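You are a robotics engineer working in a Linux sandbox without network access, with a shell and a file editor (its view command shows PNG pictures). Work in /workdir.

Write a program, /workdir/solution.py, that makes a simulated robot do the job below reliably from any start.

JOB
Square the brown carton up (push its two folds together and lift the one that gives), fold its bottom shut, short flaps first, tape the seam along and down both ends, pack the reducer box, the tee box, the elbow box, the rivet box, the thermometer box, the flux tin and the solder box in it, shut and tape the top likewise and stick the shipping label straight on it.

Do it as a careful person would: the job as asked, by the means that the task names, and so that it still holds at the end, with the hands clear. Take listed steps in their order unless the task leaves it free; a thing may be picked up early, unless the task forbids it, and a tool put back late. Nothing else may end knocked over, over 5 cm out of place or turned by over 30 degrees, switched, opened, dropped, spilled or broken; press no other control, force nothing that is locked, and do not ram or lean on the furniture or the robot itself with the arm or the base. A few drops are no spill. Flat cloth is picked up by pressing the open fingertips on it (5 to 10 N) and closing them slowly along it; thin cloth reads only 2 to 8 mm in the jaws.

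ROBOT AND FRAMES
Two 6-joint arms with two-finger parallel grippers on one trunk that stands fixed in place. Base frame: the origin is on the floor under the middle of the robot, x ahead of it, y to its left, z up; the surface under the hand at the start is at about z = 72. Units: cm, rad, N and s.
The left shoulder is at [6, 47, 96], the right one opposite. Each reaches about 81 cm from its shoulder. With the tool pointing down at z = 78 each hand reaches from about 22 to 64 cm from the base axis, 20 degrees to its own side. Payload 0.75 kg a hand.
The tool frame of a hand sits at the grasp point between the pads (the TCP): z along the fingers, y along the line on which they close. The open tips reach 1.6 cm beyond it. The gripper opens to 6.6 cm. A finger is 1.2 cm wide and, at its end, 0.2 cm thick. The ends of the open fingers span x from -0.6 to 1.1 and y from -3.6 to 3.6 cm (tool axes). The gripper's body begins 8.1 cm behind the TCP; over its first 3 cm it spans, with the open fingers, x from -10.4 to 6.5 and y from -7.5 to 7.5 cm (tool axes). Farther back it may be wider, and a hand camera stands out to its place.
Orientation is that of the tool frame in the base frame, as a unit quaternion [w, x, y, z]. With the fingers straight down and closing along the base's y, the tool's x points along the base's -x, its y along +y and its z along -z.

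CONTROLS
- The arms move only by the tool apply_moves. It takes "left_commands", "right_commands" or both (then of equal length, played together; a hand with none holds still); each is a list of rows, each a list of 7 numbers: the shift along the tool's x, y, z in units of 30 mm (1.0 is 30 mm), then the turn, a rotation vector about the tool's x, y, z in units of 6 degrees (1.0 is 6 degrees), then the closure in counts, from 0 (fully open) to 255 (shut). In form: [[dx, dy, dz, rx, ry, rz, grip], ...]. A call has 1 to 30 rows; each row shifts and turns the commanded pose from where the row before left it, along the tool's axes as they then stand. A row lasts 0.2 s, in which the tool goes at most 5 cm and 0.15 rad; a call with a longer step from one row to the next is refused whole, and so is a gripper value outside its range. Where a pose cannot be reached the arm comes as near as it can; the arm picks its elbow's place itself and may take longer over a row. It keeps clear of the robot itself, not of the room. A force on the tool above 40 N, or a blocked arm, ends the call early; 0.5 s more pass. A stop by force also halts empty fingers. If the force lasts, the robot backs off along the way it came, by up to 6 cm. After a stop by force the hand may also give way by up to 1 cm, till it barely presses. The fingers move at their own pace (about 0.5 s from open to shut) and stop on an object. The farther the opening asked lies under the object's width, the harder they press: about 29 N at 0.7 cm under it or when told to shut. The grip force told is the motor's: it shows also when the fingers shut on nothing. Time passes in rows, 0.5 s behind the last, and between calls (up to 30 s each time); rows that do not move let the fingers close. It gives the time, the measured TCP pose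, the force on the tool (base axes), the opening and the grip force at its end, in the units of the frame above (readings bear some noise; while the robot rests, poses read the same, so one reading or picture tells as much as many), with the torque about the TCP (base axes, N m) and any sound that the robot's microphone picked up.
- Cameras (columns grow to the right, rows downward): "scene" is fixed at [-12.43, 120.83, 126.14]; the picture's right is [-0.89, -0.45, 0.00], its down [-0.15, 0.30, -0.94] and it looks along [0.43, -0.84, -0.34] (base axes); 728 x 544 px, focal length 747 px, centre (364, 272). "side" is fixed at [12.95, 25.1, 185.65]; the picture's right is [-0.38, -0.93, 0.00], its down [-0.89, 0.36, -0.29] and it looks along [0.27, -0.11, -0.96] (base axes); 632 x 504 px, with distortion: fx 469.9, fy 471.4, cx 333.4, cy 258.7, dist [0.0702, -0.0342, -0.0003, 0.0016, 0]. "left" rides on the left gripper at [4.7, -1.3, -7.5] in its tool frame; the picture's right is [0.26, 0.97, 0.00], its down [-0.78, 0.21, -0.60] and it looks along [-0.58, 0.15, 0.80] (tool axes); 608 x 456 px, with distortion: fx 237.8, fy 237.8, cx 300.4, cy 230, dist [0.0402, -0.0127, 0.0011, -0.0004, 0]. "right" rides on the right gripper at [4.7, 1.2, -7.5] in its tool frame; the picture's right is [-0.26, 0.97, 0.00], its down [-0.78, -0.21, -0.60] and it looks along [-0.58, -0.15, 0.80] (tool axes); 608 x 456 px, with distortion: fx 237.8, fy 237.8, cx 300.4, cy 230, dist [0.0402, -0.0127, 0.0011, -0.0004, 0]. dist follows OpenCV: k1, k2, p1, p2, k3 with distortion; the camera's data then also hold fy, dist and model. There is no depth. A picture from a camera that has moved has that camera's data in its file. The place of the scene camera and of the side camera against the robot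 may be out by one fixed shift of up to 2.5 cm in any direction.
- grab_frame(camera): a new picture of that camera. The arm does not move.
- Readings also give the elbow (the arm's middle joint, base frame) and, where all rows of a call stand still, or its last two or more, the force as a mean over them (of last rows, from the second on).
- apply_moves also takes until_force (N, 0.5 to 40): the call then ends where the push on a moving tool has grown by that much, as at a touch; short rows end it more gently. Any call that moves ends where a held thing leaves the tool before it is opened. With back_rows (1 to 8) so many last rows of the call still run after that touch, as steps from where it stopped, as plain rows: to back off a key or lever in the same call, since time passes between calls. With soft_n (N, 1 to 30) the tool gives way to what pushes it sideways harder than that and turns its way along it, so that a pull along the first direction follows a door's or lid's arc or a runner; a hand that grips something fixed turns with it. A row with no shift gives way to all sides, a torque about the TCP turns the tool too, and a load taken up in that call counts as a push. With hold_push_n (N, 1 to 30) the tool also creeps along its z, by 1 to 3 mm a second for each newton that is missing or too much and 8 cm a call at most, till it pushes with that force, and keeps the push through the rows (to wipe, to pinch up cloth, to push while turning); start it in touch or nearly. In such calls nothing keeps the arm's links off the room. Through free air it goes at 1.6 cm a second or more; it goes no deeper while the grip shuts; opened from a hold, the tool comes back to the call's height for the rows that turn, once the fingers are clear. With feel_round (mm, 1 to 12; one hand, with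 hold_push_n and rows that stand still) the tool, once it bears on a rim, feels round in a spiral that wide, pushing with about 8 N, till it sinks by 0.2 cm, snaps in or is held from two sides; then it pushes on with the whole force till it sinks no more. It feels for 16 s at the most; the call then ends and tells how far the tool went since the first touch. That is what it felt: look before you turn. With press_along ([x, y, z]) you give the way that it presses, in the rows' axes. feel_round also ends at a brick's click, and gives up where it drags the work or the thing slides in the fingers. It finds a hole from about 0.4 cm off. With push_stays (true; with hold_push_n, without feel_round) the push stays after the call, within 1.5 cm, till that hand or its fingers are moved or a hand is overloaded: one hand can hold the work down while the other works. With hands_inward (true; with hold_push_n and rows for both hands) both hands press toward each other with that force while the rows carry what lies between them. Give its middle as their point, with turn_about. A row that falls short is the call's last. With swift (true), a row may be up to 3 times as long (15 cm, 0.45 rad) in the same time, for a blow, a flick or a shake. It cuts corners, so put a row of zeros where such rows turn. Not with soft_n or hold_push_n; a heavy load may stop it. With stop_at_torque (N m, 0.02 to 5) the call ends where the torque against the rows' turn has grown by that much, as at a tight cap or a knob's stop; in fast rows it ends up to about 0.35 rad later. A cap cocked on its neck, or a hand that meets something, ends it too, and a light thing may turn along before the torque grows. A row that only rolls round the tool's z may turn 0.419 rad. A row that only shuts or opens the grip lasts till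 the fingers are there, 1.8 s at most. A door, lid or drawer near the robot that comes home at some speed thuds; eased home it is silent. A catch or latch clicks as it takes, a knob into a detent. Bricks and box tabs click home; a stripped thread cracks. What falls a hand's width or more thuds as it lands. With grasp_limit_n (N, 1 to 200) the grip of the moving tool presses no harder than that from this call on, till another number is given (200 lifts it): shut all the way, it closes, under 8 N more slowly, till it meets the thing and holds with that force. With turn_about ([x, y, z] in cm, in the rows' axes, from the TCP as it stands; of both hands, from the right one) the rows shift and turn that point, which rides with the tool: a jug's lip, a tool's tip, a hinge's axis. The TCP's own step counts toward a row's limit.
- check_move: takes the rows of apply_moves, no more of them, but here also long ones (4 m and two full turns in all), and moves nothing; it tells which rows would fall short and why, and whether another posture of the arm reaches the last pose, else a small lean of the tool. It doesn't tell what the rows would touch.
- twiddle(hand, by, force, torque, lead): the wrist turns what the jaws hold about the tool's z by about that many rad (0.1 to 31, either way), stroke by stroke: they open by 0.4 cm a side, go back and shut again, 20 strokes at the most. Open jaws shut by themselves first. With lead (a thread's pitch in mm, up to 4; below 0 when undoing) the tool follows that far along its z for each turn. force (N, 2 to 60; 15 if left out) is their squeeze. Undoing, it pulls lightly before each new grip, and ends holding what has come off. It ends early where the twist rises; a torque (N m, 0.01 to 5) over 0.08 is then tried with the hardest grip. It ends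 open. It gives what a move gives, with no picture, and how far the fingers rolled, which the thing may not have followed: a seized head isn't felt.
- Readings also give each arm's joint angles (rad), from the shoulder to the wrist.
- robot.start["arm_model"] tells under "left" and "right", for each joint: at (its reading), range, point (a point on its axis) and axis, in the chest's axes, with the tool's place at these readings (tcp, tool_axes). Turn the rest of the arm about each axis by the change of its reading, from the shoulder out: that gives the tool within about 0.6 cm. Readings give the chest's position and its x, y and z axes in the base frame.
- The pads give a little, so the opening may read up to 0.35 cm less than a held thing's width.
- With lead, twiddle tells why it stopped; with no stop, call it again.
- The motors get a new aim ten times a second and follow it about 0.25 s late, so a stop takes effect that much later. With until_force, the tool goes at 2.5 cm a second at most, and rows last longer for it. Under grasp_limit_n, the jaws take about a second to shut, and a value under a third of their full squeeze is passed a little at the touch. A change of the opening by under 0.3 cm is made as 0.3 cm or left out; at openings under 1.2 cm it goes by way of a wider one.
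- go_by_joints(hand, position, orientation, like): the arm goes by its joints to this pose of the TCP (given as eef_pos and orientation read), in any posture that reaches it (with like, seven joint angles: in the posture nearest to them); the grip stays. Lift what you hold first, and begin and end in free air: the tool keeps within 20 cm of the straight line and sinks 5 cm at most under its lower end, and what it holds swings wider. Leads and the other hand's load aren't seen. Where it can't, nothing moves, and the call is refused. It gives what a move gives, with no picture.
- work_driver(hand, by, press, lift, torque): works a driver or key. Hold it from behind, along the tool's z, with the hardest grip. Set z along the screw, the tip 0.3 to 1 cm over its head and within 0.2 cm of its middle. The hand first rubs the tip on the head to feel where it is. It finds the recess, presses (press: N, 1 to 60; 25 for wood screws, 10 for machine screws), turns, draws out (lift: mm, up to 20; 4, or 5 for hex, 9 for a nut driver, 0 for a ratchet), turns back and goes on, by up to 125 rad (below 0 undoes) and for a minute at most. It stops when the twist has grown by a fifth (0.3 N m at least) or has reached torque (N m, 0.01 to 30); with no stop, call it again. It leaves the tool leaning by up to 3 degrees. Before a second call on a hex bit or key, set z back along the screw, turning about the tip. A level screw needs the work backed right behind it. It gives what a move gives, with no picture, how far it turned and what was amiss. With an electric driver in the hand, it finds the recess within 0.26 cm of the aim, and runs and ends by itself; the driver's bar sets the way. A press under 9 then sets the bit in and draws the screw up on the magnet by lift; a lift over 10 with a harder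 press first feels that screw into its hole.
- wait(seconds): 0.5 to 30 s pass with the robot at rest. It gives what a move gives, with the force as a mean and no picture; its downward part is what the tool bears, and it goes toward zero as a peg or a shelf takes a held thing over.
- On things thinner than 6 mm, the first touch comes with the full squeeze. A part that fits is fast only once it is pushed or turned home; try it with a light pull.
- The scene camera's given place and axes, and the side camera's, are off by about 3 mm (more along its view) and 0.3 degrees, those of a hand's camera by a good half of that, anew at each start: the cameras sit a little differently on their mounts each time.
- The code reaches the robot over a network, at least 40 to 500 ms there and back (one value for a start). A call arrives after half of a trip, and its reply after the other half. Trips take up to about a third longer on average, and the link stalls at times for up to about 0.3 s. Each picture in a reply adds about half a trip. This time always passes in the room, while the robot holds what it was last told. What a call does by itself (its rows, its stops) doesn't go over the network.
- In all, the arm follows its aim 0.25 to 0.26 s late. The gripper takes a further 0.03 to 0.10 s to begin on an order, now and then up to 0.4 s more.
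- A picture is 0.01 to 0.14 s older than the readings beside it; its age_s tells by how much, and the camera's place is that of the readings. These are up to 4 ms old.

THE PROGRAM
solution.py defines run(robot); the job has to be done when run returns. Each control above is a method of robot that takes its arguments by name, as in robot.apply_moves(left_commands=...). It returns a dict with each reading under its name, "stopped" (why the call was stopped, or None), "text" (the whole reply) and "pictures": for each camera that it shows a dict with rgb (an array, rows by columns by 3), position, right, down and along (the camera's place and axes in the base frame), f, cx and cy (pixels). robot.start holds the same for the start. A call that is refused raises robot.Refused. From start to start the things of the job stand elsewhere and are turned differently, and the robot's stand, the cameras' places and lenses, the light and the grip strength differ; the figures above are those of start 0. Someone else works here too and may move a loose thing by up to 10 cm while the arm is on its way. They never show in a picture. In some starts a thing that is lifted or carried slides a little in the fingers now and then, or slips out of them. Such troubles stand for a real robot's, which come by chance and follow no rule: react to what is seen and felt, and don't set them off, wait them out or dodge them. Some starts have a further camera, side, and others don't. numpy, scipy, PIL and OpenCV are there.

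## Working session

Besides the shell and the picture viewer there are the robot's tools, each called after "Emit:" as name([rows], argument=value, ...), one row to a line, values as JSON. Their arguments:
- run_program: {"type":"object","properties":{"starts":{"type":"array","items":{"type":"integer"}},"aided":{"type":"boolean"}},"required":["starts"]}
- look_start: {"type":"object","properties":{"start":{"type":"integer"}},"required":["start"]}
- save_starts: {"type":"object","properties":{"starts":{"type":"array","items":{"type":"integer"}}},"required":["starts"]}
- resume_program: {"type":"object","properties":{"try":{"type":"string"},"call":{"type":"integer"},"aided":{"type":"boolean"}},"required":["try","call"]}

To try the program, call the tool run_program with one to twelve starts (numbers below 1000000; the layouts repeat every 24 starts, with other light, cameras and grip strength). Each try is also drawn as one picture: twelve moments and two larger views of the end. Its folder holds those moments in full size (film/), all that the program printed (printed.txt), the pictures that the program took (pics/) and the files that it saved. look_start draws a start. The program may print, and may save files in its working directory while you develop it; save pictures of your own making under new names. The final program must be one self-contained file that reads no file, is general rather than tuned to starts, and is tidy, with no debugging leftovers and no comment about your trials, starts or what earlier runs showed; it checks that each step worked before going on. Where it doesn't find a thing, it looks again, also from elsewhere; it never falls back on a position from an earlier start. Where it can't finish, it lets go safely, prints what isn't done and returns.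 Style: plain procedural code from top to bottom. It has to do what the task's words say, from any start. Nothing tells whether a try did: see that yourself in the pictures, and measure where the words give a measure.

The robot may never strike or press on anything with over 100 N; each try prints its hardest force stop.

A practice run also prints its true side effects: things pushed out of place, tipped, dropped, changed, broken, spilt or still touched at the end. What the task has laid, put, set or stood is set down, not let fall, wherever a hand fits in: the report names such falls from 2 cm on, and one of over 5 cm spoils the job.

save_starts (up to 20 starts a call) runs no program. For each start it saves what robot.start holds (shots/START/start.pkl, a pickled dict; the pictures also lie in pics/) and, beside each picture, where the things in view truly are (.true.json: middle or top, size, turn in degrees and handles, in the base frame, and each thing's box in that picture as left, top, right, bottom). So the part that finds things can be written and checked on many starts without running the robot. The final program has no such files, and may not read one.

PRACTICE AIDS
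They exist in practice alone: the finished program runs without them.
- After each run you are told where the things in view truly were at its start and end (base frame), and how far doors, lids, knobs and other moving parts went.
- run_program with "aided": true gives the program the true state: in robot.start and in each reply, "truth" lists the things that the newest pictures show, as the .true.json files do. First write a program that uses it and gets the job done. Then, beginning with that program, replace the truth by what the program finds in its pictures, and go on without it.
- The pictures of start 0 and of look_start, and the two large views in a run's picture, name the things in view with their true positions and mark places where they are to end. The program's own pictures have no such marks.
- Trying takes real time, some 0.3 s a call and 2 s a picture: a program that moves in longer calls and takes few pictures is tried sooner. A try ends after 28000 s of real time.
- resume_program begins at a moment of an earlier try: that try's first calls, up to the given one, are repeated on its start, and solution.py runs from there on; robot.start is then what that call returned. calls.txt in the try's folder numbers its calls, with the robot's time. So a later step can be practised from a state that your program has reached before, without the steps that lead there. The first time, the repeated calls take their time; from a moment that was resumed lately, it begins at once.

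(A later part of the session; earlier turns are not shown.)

```bash
cd /workdir; for s in 28 34; do echo == $s; grep -n -m40 -E "squaring|felt|overshoot|TROUBLE|Trying|CHECKPOINT 2" runs/084_start$s/log.txt | head -40; done; cat dev/devtools.py | head -150
```

```text
== 28
47:squaring [44.9 9.9 -99.6] [6.8 7.1 7.7] best [41 9.4 -90 ] 0.33
58:squaring [41.5 9.7 -90.2] [0.4 0.5 1.1] best [41 9.2 -90 ] 0.28
62:felt {'left': -0.1077372004346671, 'right': -0.4}
66:overshoot (2, 12, 0) 0.7
68:overshoot (22, 16, 3) -0.2
70:overshoot (50, 7, 4) -4.2
72:overshoot (2, 0, 0) 0.3
73:TROUBLE square the carton up the carton does not give
82:squaring [40.6 9.8 -91.8] [0.5 0.5 0.9] best [41 9.3 -90 ] 0.3
86:squaring [40.6 9.8 -91.8] [0.5 0.5 0.9] best [41 9.3 -90 ] 0.3
92:felt {'left': -0.07754015875012214, 'right': -0.27906182368435567}
96:overshoot (2, 12, 0) 0.8
98:overshoot (22, 16, 3) 0.6
100:overshoot (50, 7, 4) -0.1
102:overshoot (90, 3, 12) 0.1
121:CHECKPOINT 2 stand it on its top call 75 cpu 28
219:PROBE twist -9.4 felt -13.1 pivot -3
225:PROBE twist -13.8 felt -14.2 pivot -3
229:PROBE twist -13.4 felt -14.2 pivot -3
233:PROBE twist -13.3 felt -14.2 pivot -3
260:PROBE twist 1.3 felt -0.0 pivot 0
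280:PROBE twist 15.5 felt 15.4 pivot 2
288:PROBE twist 16.2 felt 15.4 pivot 1
296:PROBE twist 16.3 felt 15.4 pivot 2
300:PROBE twist 16.3 felt 15.4 pivot 2
495:TROUBLE pack the solder box stopped in row 3 (left hand): the force on the tool passed its limit at 40 N (the readings are from after the stop); the commanded pose is now the measured one clock: 610.5 left_eef_pos: [43.72, 56.83, 78.49] left_orientation: [0.076, 0.075, 0.994, -0.014] left_wrist_force: [1.3, 0.5, 4.0] left_wrist_torque: [-0.12, 0.14, -0.06] left_opening: 6.42 left_grasp_force: 0.1 left_joint angles: [-0.297, 0.4, 0.0, 2.047, 0.152, 0.569, -0.572] left_elbow: [22.39, 5
531:TROUBLE pack the solder box stopped in row 3 (left hand): the force on the tool passed its limit at 41 N (the readings are from after the stop); the commanded pose is now the measured one clock: 626.2 left_eef_pos: [44.01, 56.65, 78.51] left_orientation: [0.078, 0.084, 0.993, -0.012] left_wrist_force: [0.4, 0.5, 5.2] left_wrist_torque: [-0.19, 0.13, -0.08] left_opening: 6.42 left_grasp_force: 0.0 left_joint angles: [-0.288, 0.401, 0.0, 2.044, 0.147, 0.564, -0.576] left_elbow: [22.51,
660:PROBE twist -14.1 felt -14.8 pivot -6
666:PROBE twist -14.2 felt -14.8 pivot -6
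672:PROBE twist -14.6 felt -14.8 pivot -6
676:PROBE twist -14.3 felt -14.8 pivot -5
703:PROBE twist 0.3 felt -0.0 pivot -2
723:PROBE twist 16.5 felt 14.8 pivot 0
731:PROBE twist 16.4 felt 14.8 pivot 0
735:PROBE twist 16.1 felt 15.4 pivot 0
739:PROBE twist 16.5 felt 15.4 pivot 1
== 34
51:squaring [44.1 9.7 -85.8] [7.5 6.8 6 ] best [40 11.7 -94 ] 1.09
62:squaring [40.4 11.4 -93.1] [1.1 1.2 2 ] best [40 11.9 -94 ] 1.11
68:felt {'left': 0.030636831380635957, 'right': -0.16692941097524}
72:overshoot (2, 12, 0) 0.5
74:overshoot (22, 16, 3) -0.5
76:overshoot (50, 7, 4) -4.6
78:overshoot (2, 0, 0) 0.4
79:TROUBLE square the carton up the carton does not give
88:squaring [40.4 12.9 -92.5] [4.2 4.2 5.3] best [40 11.9 -94 ] 1.11
99:squaring [40.3 11.2 -95.8] [1.3 1.9 2.8] best [40 11.7 -94 ] 1.09
105:felt {'left': 0.01933280567756697, 'right': -0.11272668173908755}
109:overshoot (2, 12, 0) 0.4
111:overshoot (22, 16, 3) -0.4
113:overshoot (50, 7, 4) -4.4
115:overshoot (2, 0, 0) 0.3
116:TROUBLE square the carton up the carton does not give
125:squaring [40.5 12.6 -94.8] [2 2.8 3.3] best [40 11.6 -94 ] 1.09
136:squaring [40 11.1 -94.9] [1.2 1.5 2.5] best [40 11.6 -94 ] 1.09
140:felt {'left': 0.04530323960023282, 'right': -0.09432914028765253}
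144:overshoot (2, 12, 0) 0.4
146:overshoot (22, 16, 3) -0.1
148:overshoot (50, 7, 4) -0.9
150:overshoot (90, 3, 12) -0.8
169:CHECKPOINT 2 stand it on its top call 106 cpu 34
236:TROUBLE tape the bottom seam it found no way there; nothing moved
279:PROBE twist -6.9 felt -8.1 pivot -6
283:PROBE twist -11.3 felt -13.4 pivot -6
287:PROBE twist -14.6 felt -14.5 pivot -6
291:PROBE twist -15.0 felt -14.5 pivot -6
315:PROBE twist -0.5 felt -0.0 pivot -6
333:PROBE twist 12.8 felt 15.0 pivot -5
341:PROBE twist 12.9 felt 13.0 pivot -4
347:PROBE twist 12.8 felt 13.0 pivot -4
351:PROBE twist 13.5 felt 13.0 pivot -5
647:PROBE twist -6.5 felt -8.1 pivot -7
653:PROBE twist -16.1 felt -15.1 pivot -8
657:PROBE twist -16.4 felt -16.0 pivot -9
661:PROBE twist -16.1 felt -16.0 pivot -8
685:PROBE twist 0.2 felt -0.0 pivot -6
705:PROBE twist 15.2 felt 14.5 pivot -3

# ---- development only
import pickle,glob,os,time,sys
np.set_printoptions(precision=1,suppress=True,linewidth=200,legacy='1.25')
DEV=SimpleNamespace(n=0,move=0,clock=0,T={},fresh=[],first=0,pic=0,t0=time.process_time(),dry=False)
def note(*a):
    with open('log.txt','a') as f: print(' '.join(' '.join(map(str,a)).replace('[ ','[').replace('. ',' ').replace('.]',']').split()).replace('[ ','['),file=f)
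class Spy:
    def __init__(s,r): s.r=r; s.start=r.start; s.Refused=r.Refused; s.take(r.start)
    def take(s,g):
        if g.get('truth'):
            DEV.fresh=[t['name'].replace('brown carton ','') for t in g['truth']]; DEV.T.update(zip(DEV.fresh,g['truth']))
    def __getattr__(s,k):
        def f(**a):
            DEV.n+=1; g=getattr(s.r,k)(**a); s.take(g)
            if 'clock' in g: DEV.move,DEV.clock=DEV.n,g['clock']
            if k=='grab_frame' and not DEV.dry:
                c=a['camera']; DEV.pic+=1; os.makedirs('v',exist_ok=True); P=dict(g['pictures'][c]); cv2.imwrite(f'v/{DEV.n:03d}_{c}.png',P.pop('rgb')[...,::-1])
                pickle.dump(dict(pic=P,T={k:DEV.T[k] for k in DEV.fresh},S={**state_of(),'background':0},who=callers()),open(f'v/{DEV.n:03d}_{c}.pkl','wb'))
            return g
        return f
def state_of():
    d={k:v for k,v in vars(S).items() if k!='robot'}; d['reply']={k:v for k,v in S.reply.items() if k not in('pictures','truth','arm_model')}; d.pop('view',0)
    d['stance']=S.stance and tuple(S.stance); d['arm']={h:SimpleNamespace(**{**vars(a),'put_back':None}) for h,a in S.arm.items()}; return d
def callers():
    f=sys._getframe(); out=[]
    while f: out.append((f.f_code.co_name,f.f_lineno)); f=f.f_back
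    skip=('go_by_joints','callers','f','report','play','audit','move','travel','settle','set_fingers','flip_wrist','look','overview','peek','roll','see_carton','confirm_carton','compare_carton','run','<module>','<listcomp>')
    names=[n for n,l in out]; out=[o for o in out[:names.index('run') if 'run' in names else None] if o[0] not in skip]
    return f'{out[0][0]}:{out[0][1]}' if out else ''
def report(rows):
    s=f"[{DEV.n} {S.reply['clock']:.0f}] {callers()}"
    for h in rows:
        m,a=measured(h),aimed(h); s+=f" {h[0]} p{m.p} d{m.p-a.p} a{np.degrees(norm(rotvec_of(m.R@a.R.T))):.0f} F{np.round(S.reply[h+'_wrist_force'])} o{opening_of(h):.2f}"+(f" tz{100*m.R[:,2]@S.reply[h+'_wrist_torque']:.0f}" if len(S.arm[h].load)>1 else '')
    if S.reply['stopped']: s+=' STOP '+S.reply['stopped'][11:110]
    for l in S.reply['text'].split('\n'):
        if 'out of reach' in l: s+=' SHORT '+l[:5]+l[57:170]
        if 'heard' in l: s+=' '+l
    note(s)
def audit(rows):
    if not S.things: return
    n=max(map(len,rows.values())); P={h:[Aim(*tool_pose(h,rows[h][min(i,len(rows[h])-1)].q)) if h in rows else aimed(h) for i in range(n)] for h in HANDS}
    for h,v in rows.items():
        pts=hand_points(h,v[-1].opening); o=HANDS[h=='left']; Q=np.array([r.q for r in v])-joint_offsets(h,S.errors[h]); m=np.minimum(Q-LOWEST,HIGHEST-Q)
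        if m.min()<0.02: note(f'   LIMIT {callers()} {h} joint {m.min(0).argmin()+1} {m.min():.2f}')
        if np.abs(Q[:,4]).min()<0.1 and len(Q)>1: note(f'   SINGULAR {callers()} {h} {np.abs(Q[:,4]).min():.2f}')
        if Q[:,2].min()<0.3: note(f'   STRETCH {callers()} {h} {Q[:,2].min():.2f}')
        W=np.array([a.p-HAND_LENGTH*a.R[:,2] for a in P[h]]); w=gap_to_block(W,(-40,-65,0),(17,65,83))
        if w.min()<6: note(f'   BODY {callers()} {h}',W[w.argmin()],round(w.min(),1))
        G={k:room(pts,P[h],blocks_of([k])).min() for k in S.things if k!='carton'}; G['fixed']=room(pts,P[h],surroundings(S.things)[1:]).min()
        G['hand']=min(room(pts,[a],hand_blocks(o,b))[0] for a,b in zip(P[h],P[o]))
        for k,g in G.items():
            if g<0.3 and not(k=='fixed' and S.arm[h].load and g>-4.5) and not(k=='label feeder' and g>-0.2 and 'label' in callers()) and not(k=='tape board' and 'gun' in callers()) and not(k=='tape gun' and callers().startswith('take_gun')) and not(k in ITEMS and g<-1.2 and callers().startswith('pack')): note(f'   CLEAR {callers()} {h} {k} {g:.1f}')
def true_carton():
    T,F=DEV.T,DEV.fresh
    if 'brown carton' not in T: return None
    c=T['brown carton']; C=vec(*c['centre']); ex=heading(c['yaw']); O=None
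    if 'back wall' in F and 'brown carton' in F: O=(C+vec(*T['back wall']['centre']))/2
    elif 'left wall' in F and 'right wall' in F: O=(vec(*T['left wall']['centre'])+vec(*T['right wall']['centre']))/2
    elif 'left wall' in F: O=vec(*T['left wall']['centre'])+12.175*ex
    elif 'right wall' in F: O=vec(*T['right wall']['centre'])-12.175*ex
    return O,c['yaw']%180
def truth_line():
    return ' '.join(f"{k.replace(' flap','').replace('bottom','b').replace('top','t')}={DEV.T[k]['now']:.0f}" for k in sorted(DEV.fresh) if 'now' in DEV.T[k] and abs(DEV.T[k]['now'])>1.5 and k not in('back wall','right wall'))
def peek(*cams):
    for c in cams: S.robot.grab_frame(camera=c)
    if DEV.fresh: note(f'   [{DEV.n}] truth',true_carton(),truth_line())
def compare_carton(pose,angles,share):
    t=true_carton() if DEV.fresh else None
    note(f'   [{DEV.n}] SEEN {callers()}',pose,np.round(angles),f'{share:.2f} moved',pose-S.carton,*(('err',vec(*(pose-t[0])[:2],wrap(pose[2]-t[1],180)),'z',round(t[0][2],2),truth_line()) if t and t[0] is not None else ()))
def compare_things():
    s=f'   [{DEV.n}] THINGS'
    for k,p in S.things.items():
        t=DEV.T.get({'carton':'brown carton','tape gun':'red tape gun','label feeder':'shipping label'}.get(k,k))
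        if t and (k=='carton' or DEV.n<30):
            c=vec(*t['centre'])+8.5*heading(t['yaw'])*(k=='carton'); s+=f" {k.split()[0]}{vec(*(p-c)[:2],wrap(p[2]-t['yaw']-90*(k=='label feeder'),180))}"
    note(s,'missing',[k for k in ITEMS if k not in S.things])
def compare_grip(x):
    s=f'   [{DEV.n}] GRIP'
    if 'red tape gun' in DEV.fresh:
        t=DEV.T['red tape gun']; m=measured('right'); c=(vec(*t['centre'])-m.p)@m.R; d=(vec(*t['centre'])-t['handles'][0])@m.R
        s+=f" true centre {c} pivot {-np.degrees(np.arctan2(d[2],d[0])):.0f} twist {np.degrees(np.arctan2(d[1],d[0]))+10.9:.1f}"
    note(s,'seen centre',gun_in_hand(S.seat).p,'x',x,'seat',S.seat); true_roller(True)
def true_roller(have=False):
    if DEV.dry or not have or 'red tape gun' not in DEV.fresh: return
    t=DEV.T['red tape gun']; c=vec(*t['centre']); d=unit(c-t['handles'][0]); R=measured('right').R
    n=unit(np.cross(d,-R[:,1])); a=np.arctan2(1.8,9.3); w=np.cross(n,d); u=d*np.cos(a)-w*np.sin(a); v=np.cross(n,u); r=c+14.2*u-5.1*v
    T=true_carton()
    if T and T[0] is not None: note('   TRUE roller',(r-T[0]-5.05*Z)@turn(Z,T[1]),'model',gun_point(ROLLER))
def probe():
    if DEV.dry or not DEV.T: return
    S.robot.grab_frame(camera='right')
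    if 'red tape gun' in DEV.fresh:
        t=DEV.T['red tape gun']; d=(vec(*t['centre'])-t['handles'][0])@measured('right').R
        note('   PROBE twist',round(np.degrees(np.arctan2(d[1],d[0]))+10.9,1),'felt',round(S.seat[1],1),'pivot',round(-np.degrees(np.arctan2(d[2],d[0])))); true_roller(True)
def compare_gun(p):
    if 'red tape gun' in DEV.fresh: t=DEV.T['red tape gun']; note('   gun err',p-vec(*t['centre'][:2],t['yaw']))
def compare_item(k,p):
    if k in DEV.fresh: t=DEV.T[k]; note('   item err',k,vec(*(p[:2]-t['centre'][:2]),wrap(p[2]-t['yaw'],180)))
def compare_packed(k):
    if DEV.T and not DEV.dry:
        peek('left'); note('   PACKED',[(n.split()[0],in_carton(vec(*DEV.T[n]['centre'])),round(wrap(DEV.T[n]['yaw']-S.carton[2],180)),round(DEV.T[n].get('tilt',0))) for n in ITEMS if n in DEV.fresh and n not in S.things][-3:])
def true_label():
    if 'shipping label' in DEV.fresh:
        t=DEV.T['shipping label']; note('   LABEL',in_carton(vec(*t['centre'])),'yaw',round(wrap(t['yaw']+90-true_carton()[1],180),1),'tilt',t.get('tilt'))
def checkpoint(number,words):
    if number==0 and S.robot.start['clock']>0:
        r=S.robot.start
        for f in sorted(glob.glob('/workdir/runs/*/ck/*.pkl'),key=os.path.getmtime)[::-1]:
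            if f.endswith(f"_{r['clock']:.1f}.pkl"):
                K=pickle.load(open(f,'rb'))
                if np.abs(np.subtract(K['S']['reply']['left_eef_pos'],r['left_eef_pos'])).max()<0.5:
                    vars(S).update(K['S']); S.stance=S.stance and Stance(*S.stance); DEV.first,DEV.n,DEV.T=K['number'],K['move'],K['T']; DEV.move,DEV.clock=DEV.n,r['clock']
                    DEV.first=[w for w,_ in STEPS].index(K['words']) if K['words']!='end' else K['number']; note('RESUMED',f); break
        else: raise SystemExit('no checkpoint')
    if number<DEV.first: return False
    note(f'CHECKPOINT {number} {words} call {DEV.move} cpu {time.process_time()-DEV.t0:.0f}')
    if not DEV.dry:
        os.makedirs('ck',exist_ok=True); pickle.dump(dict(S=state_of(),number=number,words=words,move=DEV.move,T=DEV.T),open(f'ck/{number:02d}_{DEV.move}_{DEV.clock:.1f}.pkl','wb'))
    return number<STOP_AT
```

View /workdir/runs/084_start28/film.png

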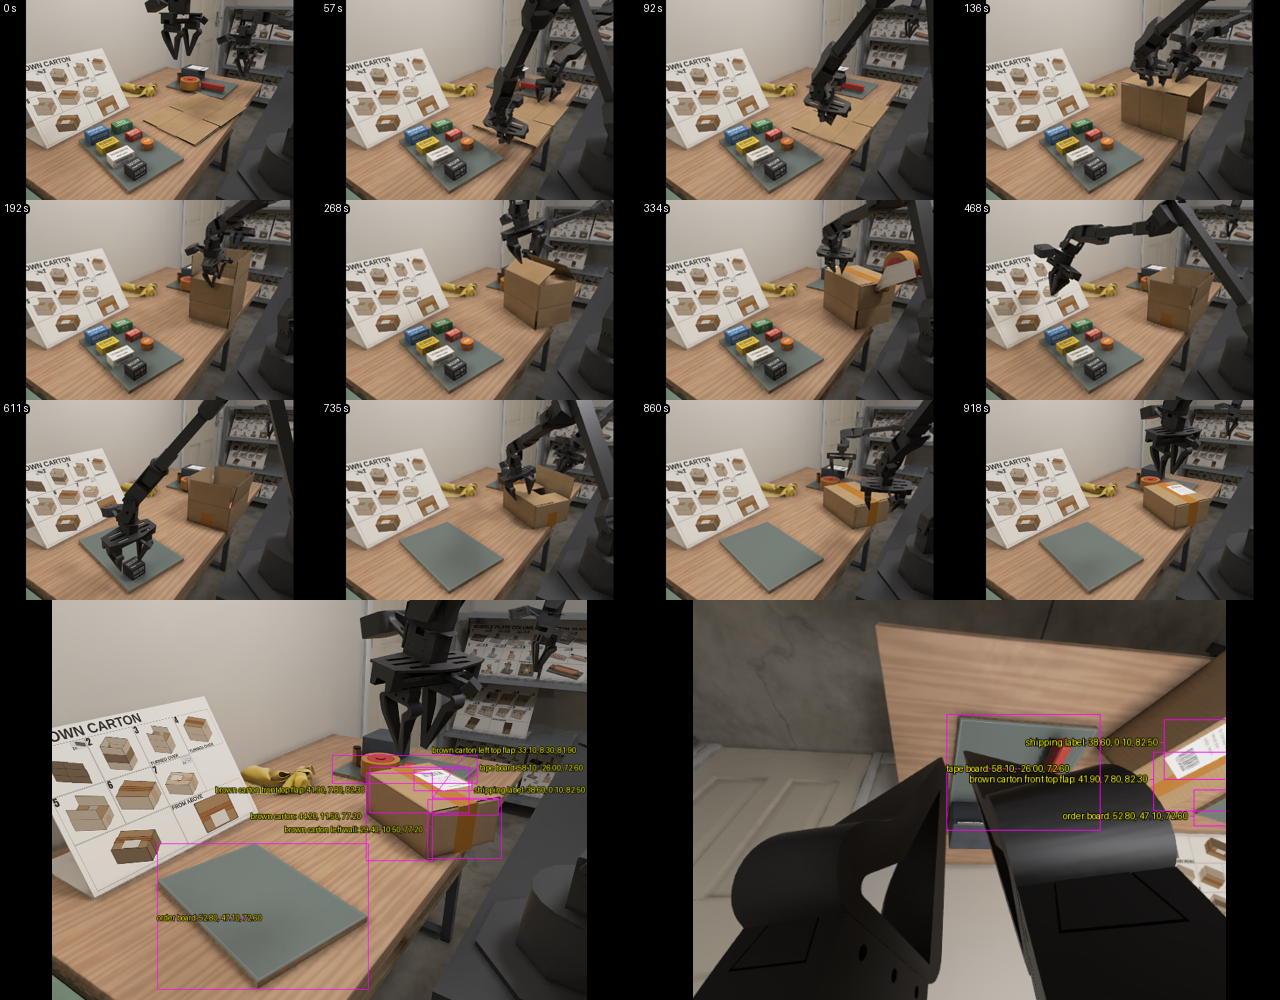

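```bash
cd /workdir; sed -n 58,102p runs/084_start28/log.txt | cut -c1-220; echo; sed -n 62,78p runs/084_start34/log.txt | cut -c1-220;  sed -n 136,150p runs/084_start34/log.txt | cut -c1-220
```

```text
squaring [41.5 9.7 -90.2] [0.4 0.5 1.1] best [41 9.2 -90 ] 0.28
[28 55] square_up:1378 l p[37.9 32.1 79 ] d[0.2 0 0.3] a0 F[-3 1 3] o0.00 r p[39.4 -9.2 79.8] d[0.2 0.1 0.3] a0 F[-4 -5 2] o6.56
[29 56] square_up:1379 l p[37.8 32.1 75.8] d[0.1 0 0.1] a0 F[-3 1 2] o0.00 r p[39.2 -9.4 76.5] d[-0.1 -0.1 0 ] a0 F[1 0 2] o6.56
[30 57] square_up:1381 l p[37.4 32.2 73.5] d[-0.2 0.1 -0.2] a0 F[-7 2 10] o0.00 r p[39.1 -9.5 74.1] d[-0.2 -0.3 -0.5] a1 F[-2 -3 3] o6.56
felt {'left': -0.1077372004346671, 'right': -0.4}
[31 58] square_up:1384 l p[37.5 32.1 73.5] d[-0.2 0.1 -0 ] a0 F[-10 5 13] o0.00 r p[39.2 -9.4 74.1] d[-0.1 -0.1 0 ] a0 F[-5 -5 6] o6.60
[32 60] square_up:1385 l p[37.5 32.2 73.5] d[-0.2 0.1 -0 ] a0 F[-10 4 13] o0.00 r p[39.5 -8.1 74.1] d[0.3 -0.3 -0 ] a0 F[-4 -7 4] o6.58
[33 62] lift:1371 l p[37.7 31.8 73.6] d[0.1 -0.3 -0 ] a1 F[-4 9 2] o0.00 r p[39 -7.7 74.2] d[-0.3 0.4 0.1] a1 F[6 -2 -2] o6.60
overshoot (2, 12, 0) 0.7
[34 66] lift:1371 l p[38.1 31.9 73.5] d[0.5 -0.1 -0.1] a1 F[-5 15 2] o0.00 r p[38.5 -7.2 78.8] d[-0.8 -0.4 -1.1] a3 F[-1 -16 -3] o6.60
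overshoot (22, 16, 3) -0.2
[35 68] lift:1371 l p[38.6 30.7 73.7] d[0.9 2.2 -0.5] a4 F[-4 18 -2] o0.00 r p[40.3 -7.2 85.8] d[1 -2 -0.7] a2 F[0 -15 1] o6.60
overshoot (50, 7, 4) -4.2
[36 73] lift:1371 l p[37.5 31.9 73.6] d[-0.1 -0.2 -0 ] a0 F[0 -0 6] o0.00 r p[39.2 -8 74.1] d[-0.1 0.1 0 ] a0 F[-0 0 2] o6.56
overshoot (2, 0, 0) 0.3
TROUBLE square the carton up the carton does not give
[38] truth (array([41.3, 10.3, 72.8]), 88.0) left wall=2
[39 74] stand_back:2306 r p[39.2 -8.1 74.1] d[-0 0 -0] a0 F[-0 1 1] o6.56
[40 76] stand_back:2308 r p[37.4 -8.1 83.7] d[-0.2 -0 -0.2] a0 F[0 0 -4] o6.56
[41 79] park:1142 r p[30 -42.2 102.6] d[0 -0.2 -0.4] a1 F[4 1 1] o6.56
[42 80] stand_back:2306 l p[37.7 32 73.6] d[0.1 -0.1 0 ] a0 F[2 -1 5] o2.50
[43 82] stand_back:2308 l p[37.6 35.2 82.6] d[-0 -0.2 -0.1] a0 F[-0 0 -5] o2.50
[44 85] park:1142 l p[29.9 42 102.8] d[-0.1 -0 -0.2] a0 F[1 0 -3] o2.50
TUBE 18 [40.9 18.3 88.2] [0.67, 0.77, 0.63, 0.52] (array([41.3, 10 , 72.9]), 89.0) left wall=2
squaring [40.6 9.8 -91.8] [0.5 0.5 0.9] best [41 9.3 -90 ] 0.3
[46 92] place_flat_carton:1339 l p[37.3 32.3 81.2] d[-0.1 -0 0 ] a0 F[1 -1 2] o0.00
[47 95] place_flat_carton:1340 r p[37.3 -8.7 88.4] d[-0.5 0.4 0.5] a1 F[-3 -4 0] o6.56
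TUBE 18 [40.9 18.3 88.2] [0.68, 0.81, 0.59, 0.44] (array([41.2, 10.2, 72.7]), 89.0) left wall=2
squaring [40.6 9.8 -91.8] [0.5 0.5 0.9] best [41 9.3 -90 ] 0.3
[49 99] square_up:1378 l p[37.4 32.3 83.1] d[0.1 -0 -0.3] a0 F[0 -0 -4] o0.00 r p[37.6 -8.7 84.3] d[-0.2 0.4 0.1] a1 F[0 1 2] o6.56
[50 99] square_up:1379 l p[37.2 32.3 80.7] d[-0.2 0.1 0.3] a0 F[1 -0 2] o0.00 r p[37.7 -8.9 81.2] d[-0.1 0.2 -0 ] a0 F[1 1 2] o6.56
[51 100] square_up:1380 l p[37.5 32.3 80.4] d[0.1 0 -0 ] a0 F[-4 1 3] o0.00
[52 101] square_up:1380 r p[37.9 -9.2 80.9] d[0.1 -0.2 -0.3] a0 F[3 6 -2] o6.56
[53 104] square_up:1381 l p[37.5 32.4 73.6] d[0.2 0.1 -0.1] a0 F[-7 3 9] o0.00 r p[37.7 -9.4 74.2] d[-0.1 -0.3 -0.3] a1 F[-4 -4 2] o6.56
felt {'left': -0.07754015875012214, 'right': -0.27906182368435567}
[54 105] square_up:1384 l p[37.5 32.4 73.6] d[0.2 0.1 -0.1] a0 F[-8 2 8] o0.00 r p[37.9 -9.1 74.3] d[0.1 0 0.1] a0 F[-3 -5 3] o6.56
[55 107] square_up:1385 l p[37.5 32.4 73.6] d[0.1 0.1 -0.1] a0 F[-8 3 9] o0.00 r p[38 -7.6 74.3] d[0.2 0 0.1] a0 F[-3 -6 2] o6.56
[56 108] lift:1371 l p[37.7 31.9 73.6] d[0.4 -0.3 0 ] a1 F[-2 9 2] o0.00 r p[37.4 -7.4 74.2] d[-0.4 0.5 0 ] a1 F[3 -3 -4] o6.60
overshoot (2, 12, 0) 0.8
[57 113] lift:1371 l p[37.9 31.9 73.5] d[0.6 -0.3 -0.1] a1 F[-2 13 1] o0.00 r p[37.2 -6.3 79.8] d[-0.7 0.3 -0.2] a2 F[0 -14 -2] o6.60
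overshoot (22, 16, 3) 0.6
[58 116] lift:1371 l p[37.4 29 73.7] d[0.2 0.4 -0.4] a1 F[-1 9 -4] o0.00 r p[37.5 -4.8 86.8] d[-0.5 0.3 0.2] a2 F[-1 -7 2] o6.60
overshoot (50, 7, 4) -0.1
[59 119] lift:1371 l p[37.6 25.2 74.2] d[0.5 0.3 -0 ] a1 F[-0 5 2] o0.00 r p[37.8 1.9 91.1] d[-0.4 0.4 0.5] a1 F[-3 -8 14] o6.56
overshoot (90, 3, 12) 0.1

squaring [40.4 11.4 -93.1] [1.1 1.2 2 ] best [40 11.9 -94 ] 1.11
[28 58] square_up:1378 l p[37.8 34 78.8] d[0.2 0 0.1] a0 F[1 1 3] o0.00 r p[37.2 -7.2 79.8] d[0 0.2 0.3] a1 F[0 1 2] o6.60
[29 58] square_up:1379 l p[37.8 33.9 75.9] d[0.2 -0 0.2] a1 F[-3 1 3] o0.00 r p[37 -7.4 76.6] d[-0.1 0 0.1] a0 F[1 2 2] o6.60
[30 59] square_up:1380 l p[37.9 33.9 75.7] d[0.2 -0.1 0 ] a0 F[-3 1 1] o0.00
[31 60] square_up:1380 l p[37.4 33.9 75.6] d[-0.3 -0.1 -0.1] a1 F[0 -0 1] o0.00
[32 62] square_up:1381 l p[37.6 33.9 73.7] d[-0.1 -0 -0 ] a0 F[-8 3 14] o0.00 r p[37 -7.6 74.3] d[-0.2 -0.2 -0.2] a1 F[-5 -7 10] o6.60
felt {'left': 0.030636831380635957, 'right': -0.16692941097524}
[33 63] square_up:1384 l p[37.7 34 73.7] d[0 0 -0] a0 F[-4 3 6] o0.00 r p[37.2 -7.4 74.3] d[-0 -0 -0] a1 F[-5 -7 7] o6.60
[34 64] square_up:1385 l p[37.7 34 73.7] d[0.1 0 -0 ] a0 F[-2 1 2] o0.00 r p[37.6 -6.2 74.3] d[0.4 -0.3 -0 ] a1 F[-4 -9 6] o6.60
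[35 66] lift:1371 l p[37.9 33.5 73.8] d[0.2 -0.4 0 ] a1 F[-1 9 1] o0.00 r p[37.5 -6.1 74.4] d[0.3 0.1 0.1] a1 F[7 -3 -1] o6.60
overshoot (2, 12, 0) 0.5
[36 70] lift:1371 l p[38.3 33.8 73.8] d[0.6 -0.2 0 ] a2 F[2 16 -2] o0.00 r p[36.8 -5.6 78.7] d[-0.5 -0.6 -1.4] a3 F[0 -17 -3] o6.60
overshoot (22, 16, 3) -0.5
[37 73] lift:1371 l p[38.5 32.9 73.7] d[1 2.6 -0.5] a4 F[-0 20 -8] o0.00 r p[38.6 -5.4 85.6] d[1.3 -2 -1.1] a3 F[-1 -18 -0] o6.60
overshoot (50, 7, 4) -4.6
[38 78] lift:1371 l p[37.7 34 73.7] d[0 -0 0] a0 F[-0 -0 5] o0.00 r p[37.1 -5.8 74.4] d[-0.2 0.4 0.1] a1 F[0 2 5] o6.58
overshoot (2, 0, 0) 0.4
squaring [40 11.1 -94.9] [1.2 1.5 2.5] best [40 11.6 -94 ] 1.09
[82 170] square_up:1378 l p[38.1 33.8 78.9] d[0.1 0 0.2] a1 F[-3 0 2] o0.00 r p[36.3 -7.6 79.9] d[0.2 -0.1 0.4] a1 F[1 1 2] o6.60
[83 171] square_up:1379 l p[38.1 33.7 75.7] d[0.1 -0.1 0 ] a0 F[-4 1 2] o0.00 r p[36.2 -7.5 76.7] d[-0 0.1 0.1] a0 F[1 1 2] o6.60
[84 172] square_up:1381 l p[38 33.6 73.7] d[0.1 -0.1 -0 ] a1 F[-5 1 12] o0.00 r p[36 -7.6 74.4] d[-0.2 -0.1 -0.1] a0 F[-6 -7 12] o6.60
felt {'left': 0.04530323960023282, 'right': -0.09432914028765253}
[85 173] square_up:1384 l p[38 33.7 73.7] d[0.1 -0.1 -0 ] a0 F[-4 0 2] o0.00 r p[36.1 -7.5 74.3] d[-0.1 0.1 -0.1] a0 F[-6 -7 10] o6.60
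[86 175] square_up:1385 l p[38 33.6 73.7] d[0 -0.1 -0 ] a0 F[-5 0 4] o0.00 r p[36.6 -6.4 74.4] d[0.3 -0.3 -0 ] a0 F[-5 -10 7] o6.60
[87 177] lift:1371 l p[38.2 33.4 73.8] d[0.2 -0.4 0 ] a1 F[-3 11 1] o0.00 r p[36.5 -6.3 74.4] d[0.2 0.1 -0.1] a1 F[3 -5 -2] o6.60
overshoot (2, 12, 0) 0.4
[88 181] lift:1371 l p[38.5 33.6 73.8] d[0.5 -0.2 0 ] a1 F[-2 16 -0] o0.00 r p[35.8 -5.3 79.3] d[-0.5 -0.1 -0.9] a3 F[-2 -16 -1] o6.60
overshoot (22, 16, 3) -0.1
[89 184] lift:1371 l p[38 31 73.9] d[0.4 0.8 -0.4] a2 F[1 11 -5] o0.00 r p[36.4 -3.6 86.7] d[-0.1 0 -0.2] a1 F[-1 -7 2] o6.60
overshoot (50, 7, 4) -0.9
[90 187] lift:1371 l p[38.1 27.3 74.2] d[0.8 0.9 -0.1] a2 F[-1 7 0] o0.00 r p[37 3.2 91.6] d[-0 0.2 0.7] a1 F[-4 -10 18] o6.60
overshoot (90, 3, 12) -0.8
```

```bash
cd /workdir; sed -n 478,560p runs/084_start28/log.txt | cut -c1-200; cat dev/src/85_pack.py
```

```text
[318 590] pack:2164 l p[48.1 43.6 75.6] d[0 0.1 0 ] a0 F[2 0 5] o4.22
[319 594] pack:2168 l p[35.9 3.6 96.4] d[-0.3 -0 -0.3] a1 F[-5 5 -2] o4.22
[320 597] pack:2169 l p[34.1 1.9 79.6] d[0.4 0.1 -0.1] a0 F[-4 4 2] o4.22
[321 599] pack:2170 l p[34 0.7 75.5] d[0.3 0.1 -0.1] a0 F[-4 5 2] o4.22
[322 600] pack:2172 l p[34.1 0.6 75.6] d[0.4 0 -0.1] a0 F[-5 6 2] o5.72
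[323 603] pack:2174 l p[36.4 3.8 96.4] d[0.3 0.2 -0.3] a1 F[1 -2 -4] o5.72
[324] truth (array([37.1, 4.5, 77.2]), 88.0) back t=-8 front t=-10
PACKED [('rivet', array([-9.3, 3.9, -8.3]), 0, 0), ('thermometer', array([8 , 4.4, -8.1]), -1, 0), ('flux', array([-4.5, 3.8, -8.2]), 33, 0)]
CHECKPOINT 14 pack the solder box call 323 cpu 46
plan solder box (-1, 1, 0) 1.53
[325 607] hover_over:2130 l p[42.7 55.3 85.5] d[-0.1 0.2 0.1] a0 F[2 1 1] o6.42
found solder box (4.8, 4.4, 3.6) [42.6 55.2 168 ] 0.86 0.33
found solder box (4.8, 4.4, 3.6) [43.3 56.5 258.4] 0.86 0.35
item err solder box [0.4 1.3 0.4]
[327] SEEN pack:2160 [37.2 4.5 89 ] [0 0 -10 -10] 0.71 moved [0 0 0] err [0.1 0 1 ] z 77.2 left wall=88
[328 609] pack:2162 l p[43.2 56.6 80 ] d[0 0.1 0.1] a0 F[-0 -1 1] o6.42
[329 610] pack:2163 l p[43.8 56.8 78.2] d[0.6 0.2 1.8] a2 F[1 0 4] o6.42 STOP row 3 (left hand): the force on the tool passed its limit at 40 N (the readings are from after the
TROUBLE pack the solder box stopped in row 3 (left hand): the force on the tool passed its limit at 40 N (the readings are from after the stop); the commanded pose is now the measured one clock: 610.5
[331] truth (array([37.1, 4.5, 77.2]), 88.0) left wall=88
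[332 612] stand_back:2306 r p[29.6 -42.4 102.7] d[-0.1 -0 0 ] a0 F[3 0 -0] o2.50
[333 613] park:1142 r p[29.9 -42 103 ] d[-0.1 -0 0 ] a0 F[-3 -1 -3] o2.50
[334 614] stand_back:2306 l p[43.8 56.7 78.2] d[-0 -0 -0] a0 F[-2 -0 1] o6.42
[335 615] stand_back:2308 l p[42.7 56.9 88.1] d[-0.1 -0 -0 ] a1 F[1 -1 -4] o6.42
[336 617] park:1142 l p[29.8 42 102.8] d[-0.2 -0 -0.2] a1 F[3 -1 2] o6.42
[337] SEEN pack:2154 [37.2 4.5 89 ] [0 0 -10 -10] 0.72 moved [0 0 0] err [0.1 -0 1 ] z 77.2 back t=-8 left b=90 left wall=88
[338 619] look_for:2112 l p[43.8 47.1 101.1] d[-0.1 0 0.1] a1 F[-6 -0 -2] o6.42
found solder box (4.8, 4.4, 3.6) [43.5 55 78.8] 0.68 0.45
found solder box (4.8, 4.4, 3.6) [43.2 54.9 168 ] 0.68 0.33
found solder box (4.8, 4.4, 3.6) [51.6 69.2 179.6] 0.16 0.28
found solder box (4.8, 4.4, 3.6) [50.7 69.1 269.6] 0.16 0.22
found solder box (4.8, 4.4, 3.6) [39 71.3 -1.2] 0.13 0.16
found solder box (4.8, 4.4, 3.6) [36.7 69.2 173.6] 0.13 0.17
found solder box (4.8, 3.6, 4.4) [43.7 54.7 76.4] 0.57 0.35
found solder box (4.8, 3.6, 4.4) [43.2 55.3 167.6] 0.57 0.28
found solder box (4.8, 3.6, 4.4) [33.4 67.3 0.8] 0.2 0.2
found solder box (4.8, 3.6, 4.4) [32.8 66.7 91.2] 0.2 0.15
found solder box (4.8, 3.6, 4.4) [36 69 178.4] 0.16 0.24
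found solder box (4.8, 3.6, 4.4) [36.5 68.4 267.6] 0.16 0.18
found solder box (4.4, 3.6, 4.8) [43.6 54.5 76.4] 0.55 0.35
found solder box (4.4, 3.6, 4.8) [43.4 55.2 167.6] 0.55 0.3
found solder box (4.4, 3.6, 4.8) [50.8 69.9 -2.8] 0.21 0.14
found solder box (4.4, 3.6, 4.8) [51.6 68.6 167.6] 0.21 0.15
found solder box (4.4, 3.6, 4.8) [32.9 66.6 90 ] 0.2 0.14
found solder box (4.4, 3.6, 4.8) [33.2 68.7 180.4] 0.2 0.23
item err solder box [0.2 -0.3 0.8]
plan solder box (-1, 3, 0) 1.56
[340 623] hover_over:2130 l p[43.2 55.3 85.5] d[-0.2 0.3 0.1] a0 F[1 0 2] o6.42
found solder box (4.8, 4.4, 3.6) [43 55.3 168.4] 0.85 0.35
found solder box (4.8, 4.4, 3.6) [43.7 56.3 257.2] 0.85 0.36
item err solder box [0.4 1 -0.8]
[342] SEEN pack:2160 [37.2 4.5 89 ] [0 0 -10 -10] 0.70 moved [0 0 0] err [0.1 0 1 ] z 77.2 left wall=88
[343 625] pack:2162 l p[43.6 56.5 79.9] d[-0 0.2 0 ] a1 F[1 -0 3] o6.42
[344 626] pack:2163 l p[44.1 56.5 78.2] d[0.5 0.2 1.8] a2 F[0 0 5] o6.42 STOP row 3 (left hand): the force on the tool passed its limit at 41 N (the readings are from after the
TROUBLE pack the solder box stopped in row 3 (left hand): the force on the tool passed its limit at 41 N (the readings are from after the stop); the commanded pose is now the measured one clock: 626.2
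[346] truth (array([37.1, 4.5, 77.2]), 88.0) left wall=88
[347 628] stand_back:2306 r p[30 -41.9 103.2] d[-0 -0 -0] a0 F[1 0 -0] o2.50
[348 628] park:1142 r p[30 -42 103.1] d[0 -0 0.1] a0 F[-1 -0 3] o2.50
[349 630] stand_back:2306 l p[44.1 56.5 78.3] d[0 0 0] a0 F[-2 -0 -0] o6.42
[350 631] stand_back:2308 l p[43 56.6 88 ] d[-0.1 -0.1 -0.1] a1 F[-1 -0 -4] o6.42
[351 633] park:1142 l p[30 42.1 102.8] d[0 0.1 -0.2] a0 F[3 -0 3] o6.42
[352] SEEN pack:2154 [37.2 4.5 89 ] [0 0 -10 -10] 0.73 moved [0 0 0] err [0.1 -0 1 ] z 77.2 back t=-8 left b=90 left wall=88
[353 635] look_for:2112 l p[43.8 47.1 101.2] d[-0.1 0 0.2] a1 F[-5 -1 -2] o6.42
found solder box (4.8, 4.4, 3.6) [44 55.1 78.8] 0.63 0.44
found solder box (4.8, 4.4, 3.6) [43.8 55 167.6] 0.63 0.34
found solder box (4.8, 4.4, 3.6) [40.3 71.3 0 ] 0.15 0.16
found solder box (4.8, 4.4, 3.6) [39.2 69.2 173.6] 0.15 0.18
found solder box (4.8, 4.4, 3.6) [51.5 69.2 -1.2] 0.14 0.15
found solder box (4.8, 4.4, 3.6) [50.9 69.2 173.6] 0.14 0.19
found solder box (4.8, 3.6, 4.4) [44 55 156.8] 0.55 0.21
found solder box (4.8, 3.6, 4.4) [44.8 55.2 245.2] 0.55 0.29
found solder box (4.8, 3.6, 4.4) [33.2 67.2 7.6] 0.22 0.15
found solder box (4.8, 3.6, 4.4) [31.2 66.5 98.8] 0.22 0.1
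found solder box (4.8, 3.6, 4.4) [40.7 69 178.4] 0.17 0.25
found solder box (4.8, 3.6, 4.4) [39.8 68.4 268.4] 0.17 0.24
found solder box (4.4, 3.6, 4.8) [43.8 54.7 168 ] 0.54 0.32
found solder box (4.4, 3.6, 4.8) [44.3 54.9 257.2] 0.54 0.34
found solder box (4.4, 3.6, 4.8) [33.3 67 -0.4] 0.21 0.2
found solder box (4.4, 3.6, 4.8) [33 66.6 83.6] 0.21 0.11
found solder box (4.4, 3.6, 4.8) [48.7 69.9 -2 ] 0.2 0.15
found solder box (4.4, 3.6, 4.8) [51.3 68.7 167.6] 0.2 0.16
item err solder box [0.2 -0.2 0.8]
plan solder box (-1, 3, 0) 1.56
[355 639] hover_over:2130 l p[43.9 55.3 85.5] d[0 0.2 0.1] a1 F[2 0 2] o6.42

# ---------------------------------------------------------------- packing

# Each item's place along the carton, its row, and the side from which it is slid up to a wall or neighbour.
SLOTS = {"reducer box": (-8.2, -1, 1), "tee box": (8.3, -1, -1), "elbow box": (0.1, -1, 0), "rivet box": (-9.0, 1, 1),
         "thermometer box": (8.1, 1, -1), "flux tin": (-4.2, 1, 1), "solder box": (1.2, 1, 0)}
FLOOR = 1.5 * CARD - 2 * HALF_HEIGHT


def spread_long_flaps():
    """Bends the long flaps outward to make room for the hand."""
    def push(hand, angle, away=0, up=0):
        out = MIRROR[hand] * Y
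        normal = out * cos(angle) - Z * sin(angle)
        point = HALF_WIDTH * out + 6.5 * (Z * cos(angle) + out * sin(angle)) + up * Z
        point -= (away + 0.6 + 0.7 * max(0, 1 - angle / 20)) * normal
        R = turn(Y, -22 * MIRROR[hand]) @ leaning(90 * MIRROR[hand], 0)
        return on_carton(tips_at(point, R, 0, 5 * normal * min(1, angle / 8) * (away == 0)))

    spot = free_spot(*FOR_PACKING)
    if norm((S.carton - spot) * vec(1, 1, 0.3)) > 4:
        slide_carton(spot)
        let_go("right")
    for hand in HANDS[::-1]:
        travel(hand, push(hand, 0, 1.2, 5), push(hand, 0), push(hand, 32))
    confirm_carton()
    move(step=2, **{hand: push(hand, 0, 1.2) for hand in HANDS})
    move(step=1, **{hand: [push(hand, angle) for angle in (0, 8, 20, 32)] for hand in HANDS})
    move(step=1.5, **{hand: [push(hand, 10, 1), push(hand, 10, 1, 7)] for hand in HANDS})
    S.flaps = [0, 0, -10, -10]
    park("right")


def packing_way(name, pose, facing, quarter, sideways):
    """Aims for grasping an item, lifting it, and lowering it into its slot with the hand leaning over the middle."""
    _, width, height = S.sizes[name]
    x, row, approach = SLOTS[name]
    pitch = np.interp(facing * x, (-8, -4, 0, 4, 8), (-24, -5, 12, 22, 32))
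    azimuth = pose[2] + 90 * quarter
    R = leaning(azimuth, np.clip(pitch, -22, 27))
    middle = vec(pose[0], pose[1], level_at(pose) + height / 2)
    grasp = tips_at(middle + (height / 2 - 1.1) * Z + 0.9 * R[:, 2], R, min(OPEN, width + 2))
    held = (middle - grasp.p) @ R
    grasp = tips_at(backed(grasp, -1.6).p, turn(heading(azimuth), sideways) @ R, grasp.opening)
    lowering = []
    for up, share, short in ((21, 0.3, 3), (14, 0.6, 2.2), (9, 0.9, 1.6), (4, 1, 1.2), (1, 1, 1), (0.4, 1, 0), (0, 1, 0)):
        R = turn(X, 20 * row * share) @ leaning(90 - 90 * facing, pitch * (share if x > 0 else 1))
        place = vec(x + short * approach, 3.8 * row * share, FLOOR + up + height / 2 * cos(20) + width / 2 * sin(20))
        lowering.append(on_carton(Aim(place - R @ held, R)))
    return grasp, lowering


def plan_packing(name, pose):
    """The way to take an item that suits the arm's joints and keeps the hand clear."""
    blocks = surroundings([name, "order board"])[1:] + carton_blocks(S.carton, S.flaps)

    def merit(choice):
        grasp, lowering = packing_way(name, pose, *choice)
        margin, path = max(joint_paths("left", [grasp, shifted(grasp, 21 * Z)] + lowering[:3:2] + lowering[-1:]), key=lambda way: way[0])
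        free = room(hand_points("left", grasp.opening), [grasp, backed(grasp, 4), shifted(grasp, 12 * Z), lowering[-1]], blocks)
        return (2 * min(margin, 0.3) + 0.3 * min(path[:, 2].min(), 1.2) - 0.05 * effort("left", path[0])
                + 0.5 * min(free[:3].min(), 1.2) + 0.2 * min(free[3], 1) - 0.02 * abs(choice[2]))

    length, width, _ = S.sizes[name]
    quarters = (0, 2) if length - width > 1 else (0, 1, 2, 3)
    choice = max(itertools.product((1, -1), quarters, (0, 12, -12)), key=merit)
    note("   plan", name, choice, round(merit(choice), 2))  #D
    return choice


def look_for(name):
    """Searches the table and the carton for an item, on whichever side it may lie."""
    length, width, height = ITEMS[name][1:]
    board = S.things["order board"]
    between = (board + S.carton) / 2
    for spot in (board - 9 * X, board + 5 * X, between - 11 * X, between + 7 * X, S.carton - 3 * X, board + 14 * Y):
        travel("left", Aim(vec(np.clip(spot[0], 26, 54), spot[1], 101), DOWNWARD, OPEN))
        views = [look("left")]
        fits = {size: find_item(name, size, views, spot, 24)
                for size in ((length, width, height), (length, height, width), (width, height, length))}
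        size = max(fits, key=lambda size: fits[size][1])
        if fits[size][1] > 0.9:
            S.things[name], S.sizes[name] = fits[size][0], size
            compare_item(name, fits[size][0])  #D
            return
    raise Trouble(f"the {name} is not to be seen")


def hover_over(name):
    """Brings the left hand over an item and looks at it from there. Returns its pose and the way to take it."""
    for _ in range(3):
        pose = S.things[name]
        choice = plan_packing(name, pose)
        grasp, lowering = packing_way(name, pose, *choice)
        travel("left", shifted(grasp, 9 * Z), grasp, shifted(grasp, 21 * Z), *lowering)
        seen, certainty = find_item(name, S.sizes[name], [look("left")], pose, 12)
        check(certainty > 0.85, f"the {name} is not where it was")
        compare_item(name, seen)  #D
        length, width, _ = S.sizes[name]
        seen[2] = pose[2] + (length > width) * wrap(seen[2] - pose[2], 180 if length - width > 1 else 90)
        S.things[name] = seen
        if norm((seen - pose) * vec(1, 1, 0.1)) < 2:
            break
    return seen, choice


def set_down(grasp):
    """Takes the item in the left hand back to where it stood."""
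    high = shifted(grasp, 21 * Z)._replace(opening=0)
    move(step=2, left=shifted(aimed("left"), max(0, high.p[2] - aimed("left").p[2]) * Z))
    move(step=2.5, left=[high, grasp._replace(opening=0)])
    set_fingers("left", grasp.opening)
    S.arm["left"].put_back = None


def pack(name):
    if S.failures or name not in S.things:
        S.things.pop(name, None)
        see_carton()
        look_for(name)
    if (np.abs(in_carton(vec(*S.things[name][:2], 0))[:2]) < (HALF_LENGTH, HALF_WIDTH)).all():
        del S.things[name]
        return
    pose, choice = hover_over(name)
    see_carton()
    grasp, lowering = packing_way(name, pose, *choice)
    move(free=True, left=shifted(grasp, 3.5 * Z))
    move(step=1.5, left=grasp)
    set_fingers("left", 0)
    check(abs(opening_of("left") - S.sizes[name][1]) < 1, f"the fingers have missed the {name}")
    del S.things[name]
    S.arm["left"].put_back = partial(set_down, grasp)
    move(free=True, left=[shifted(grasp, 21 * Z)._replace(opening=0), lowering[0]])
    move(step=1.8, left=lowering[1:-3])
    move(step=0.8, left=lowering[-3:])
    check(opening_of("left") > 1, f"the {name} has slipped from the fingers")
    set_fingers("left", opening_of("left") + 1.5)
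    S.arm["left"].put_back = None
    move(step=2.5, left=lowering[-4::-1])
    compare_packed(name)  #D
```

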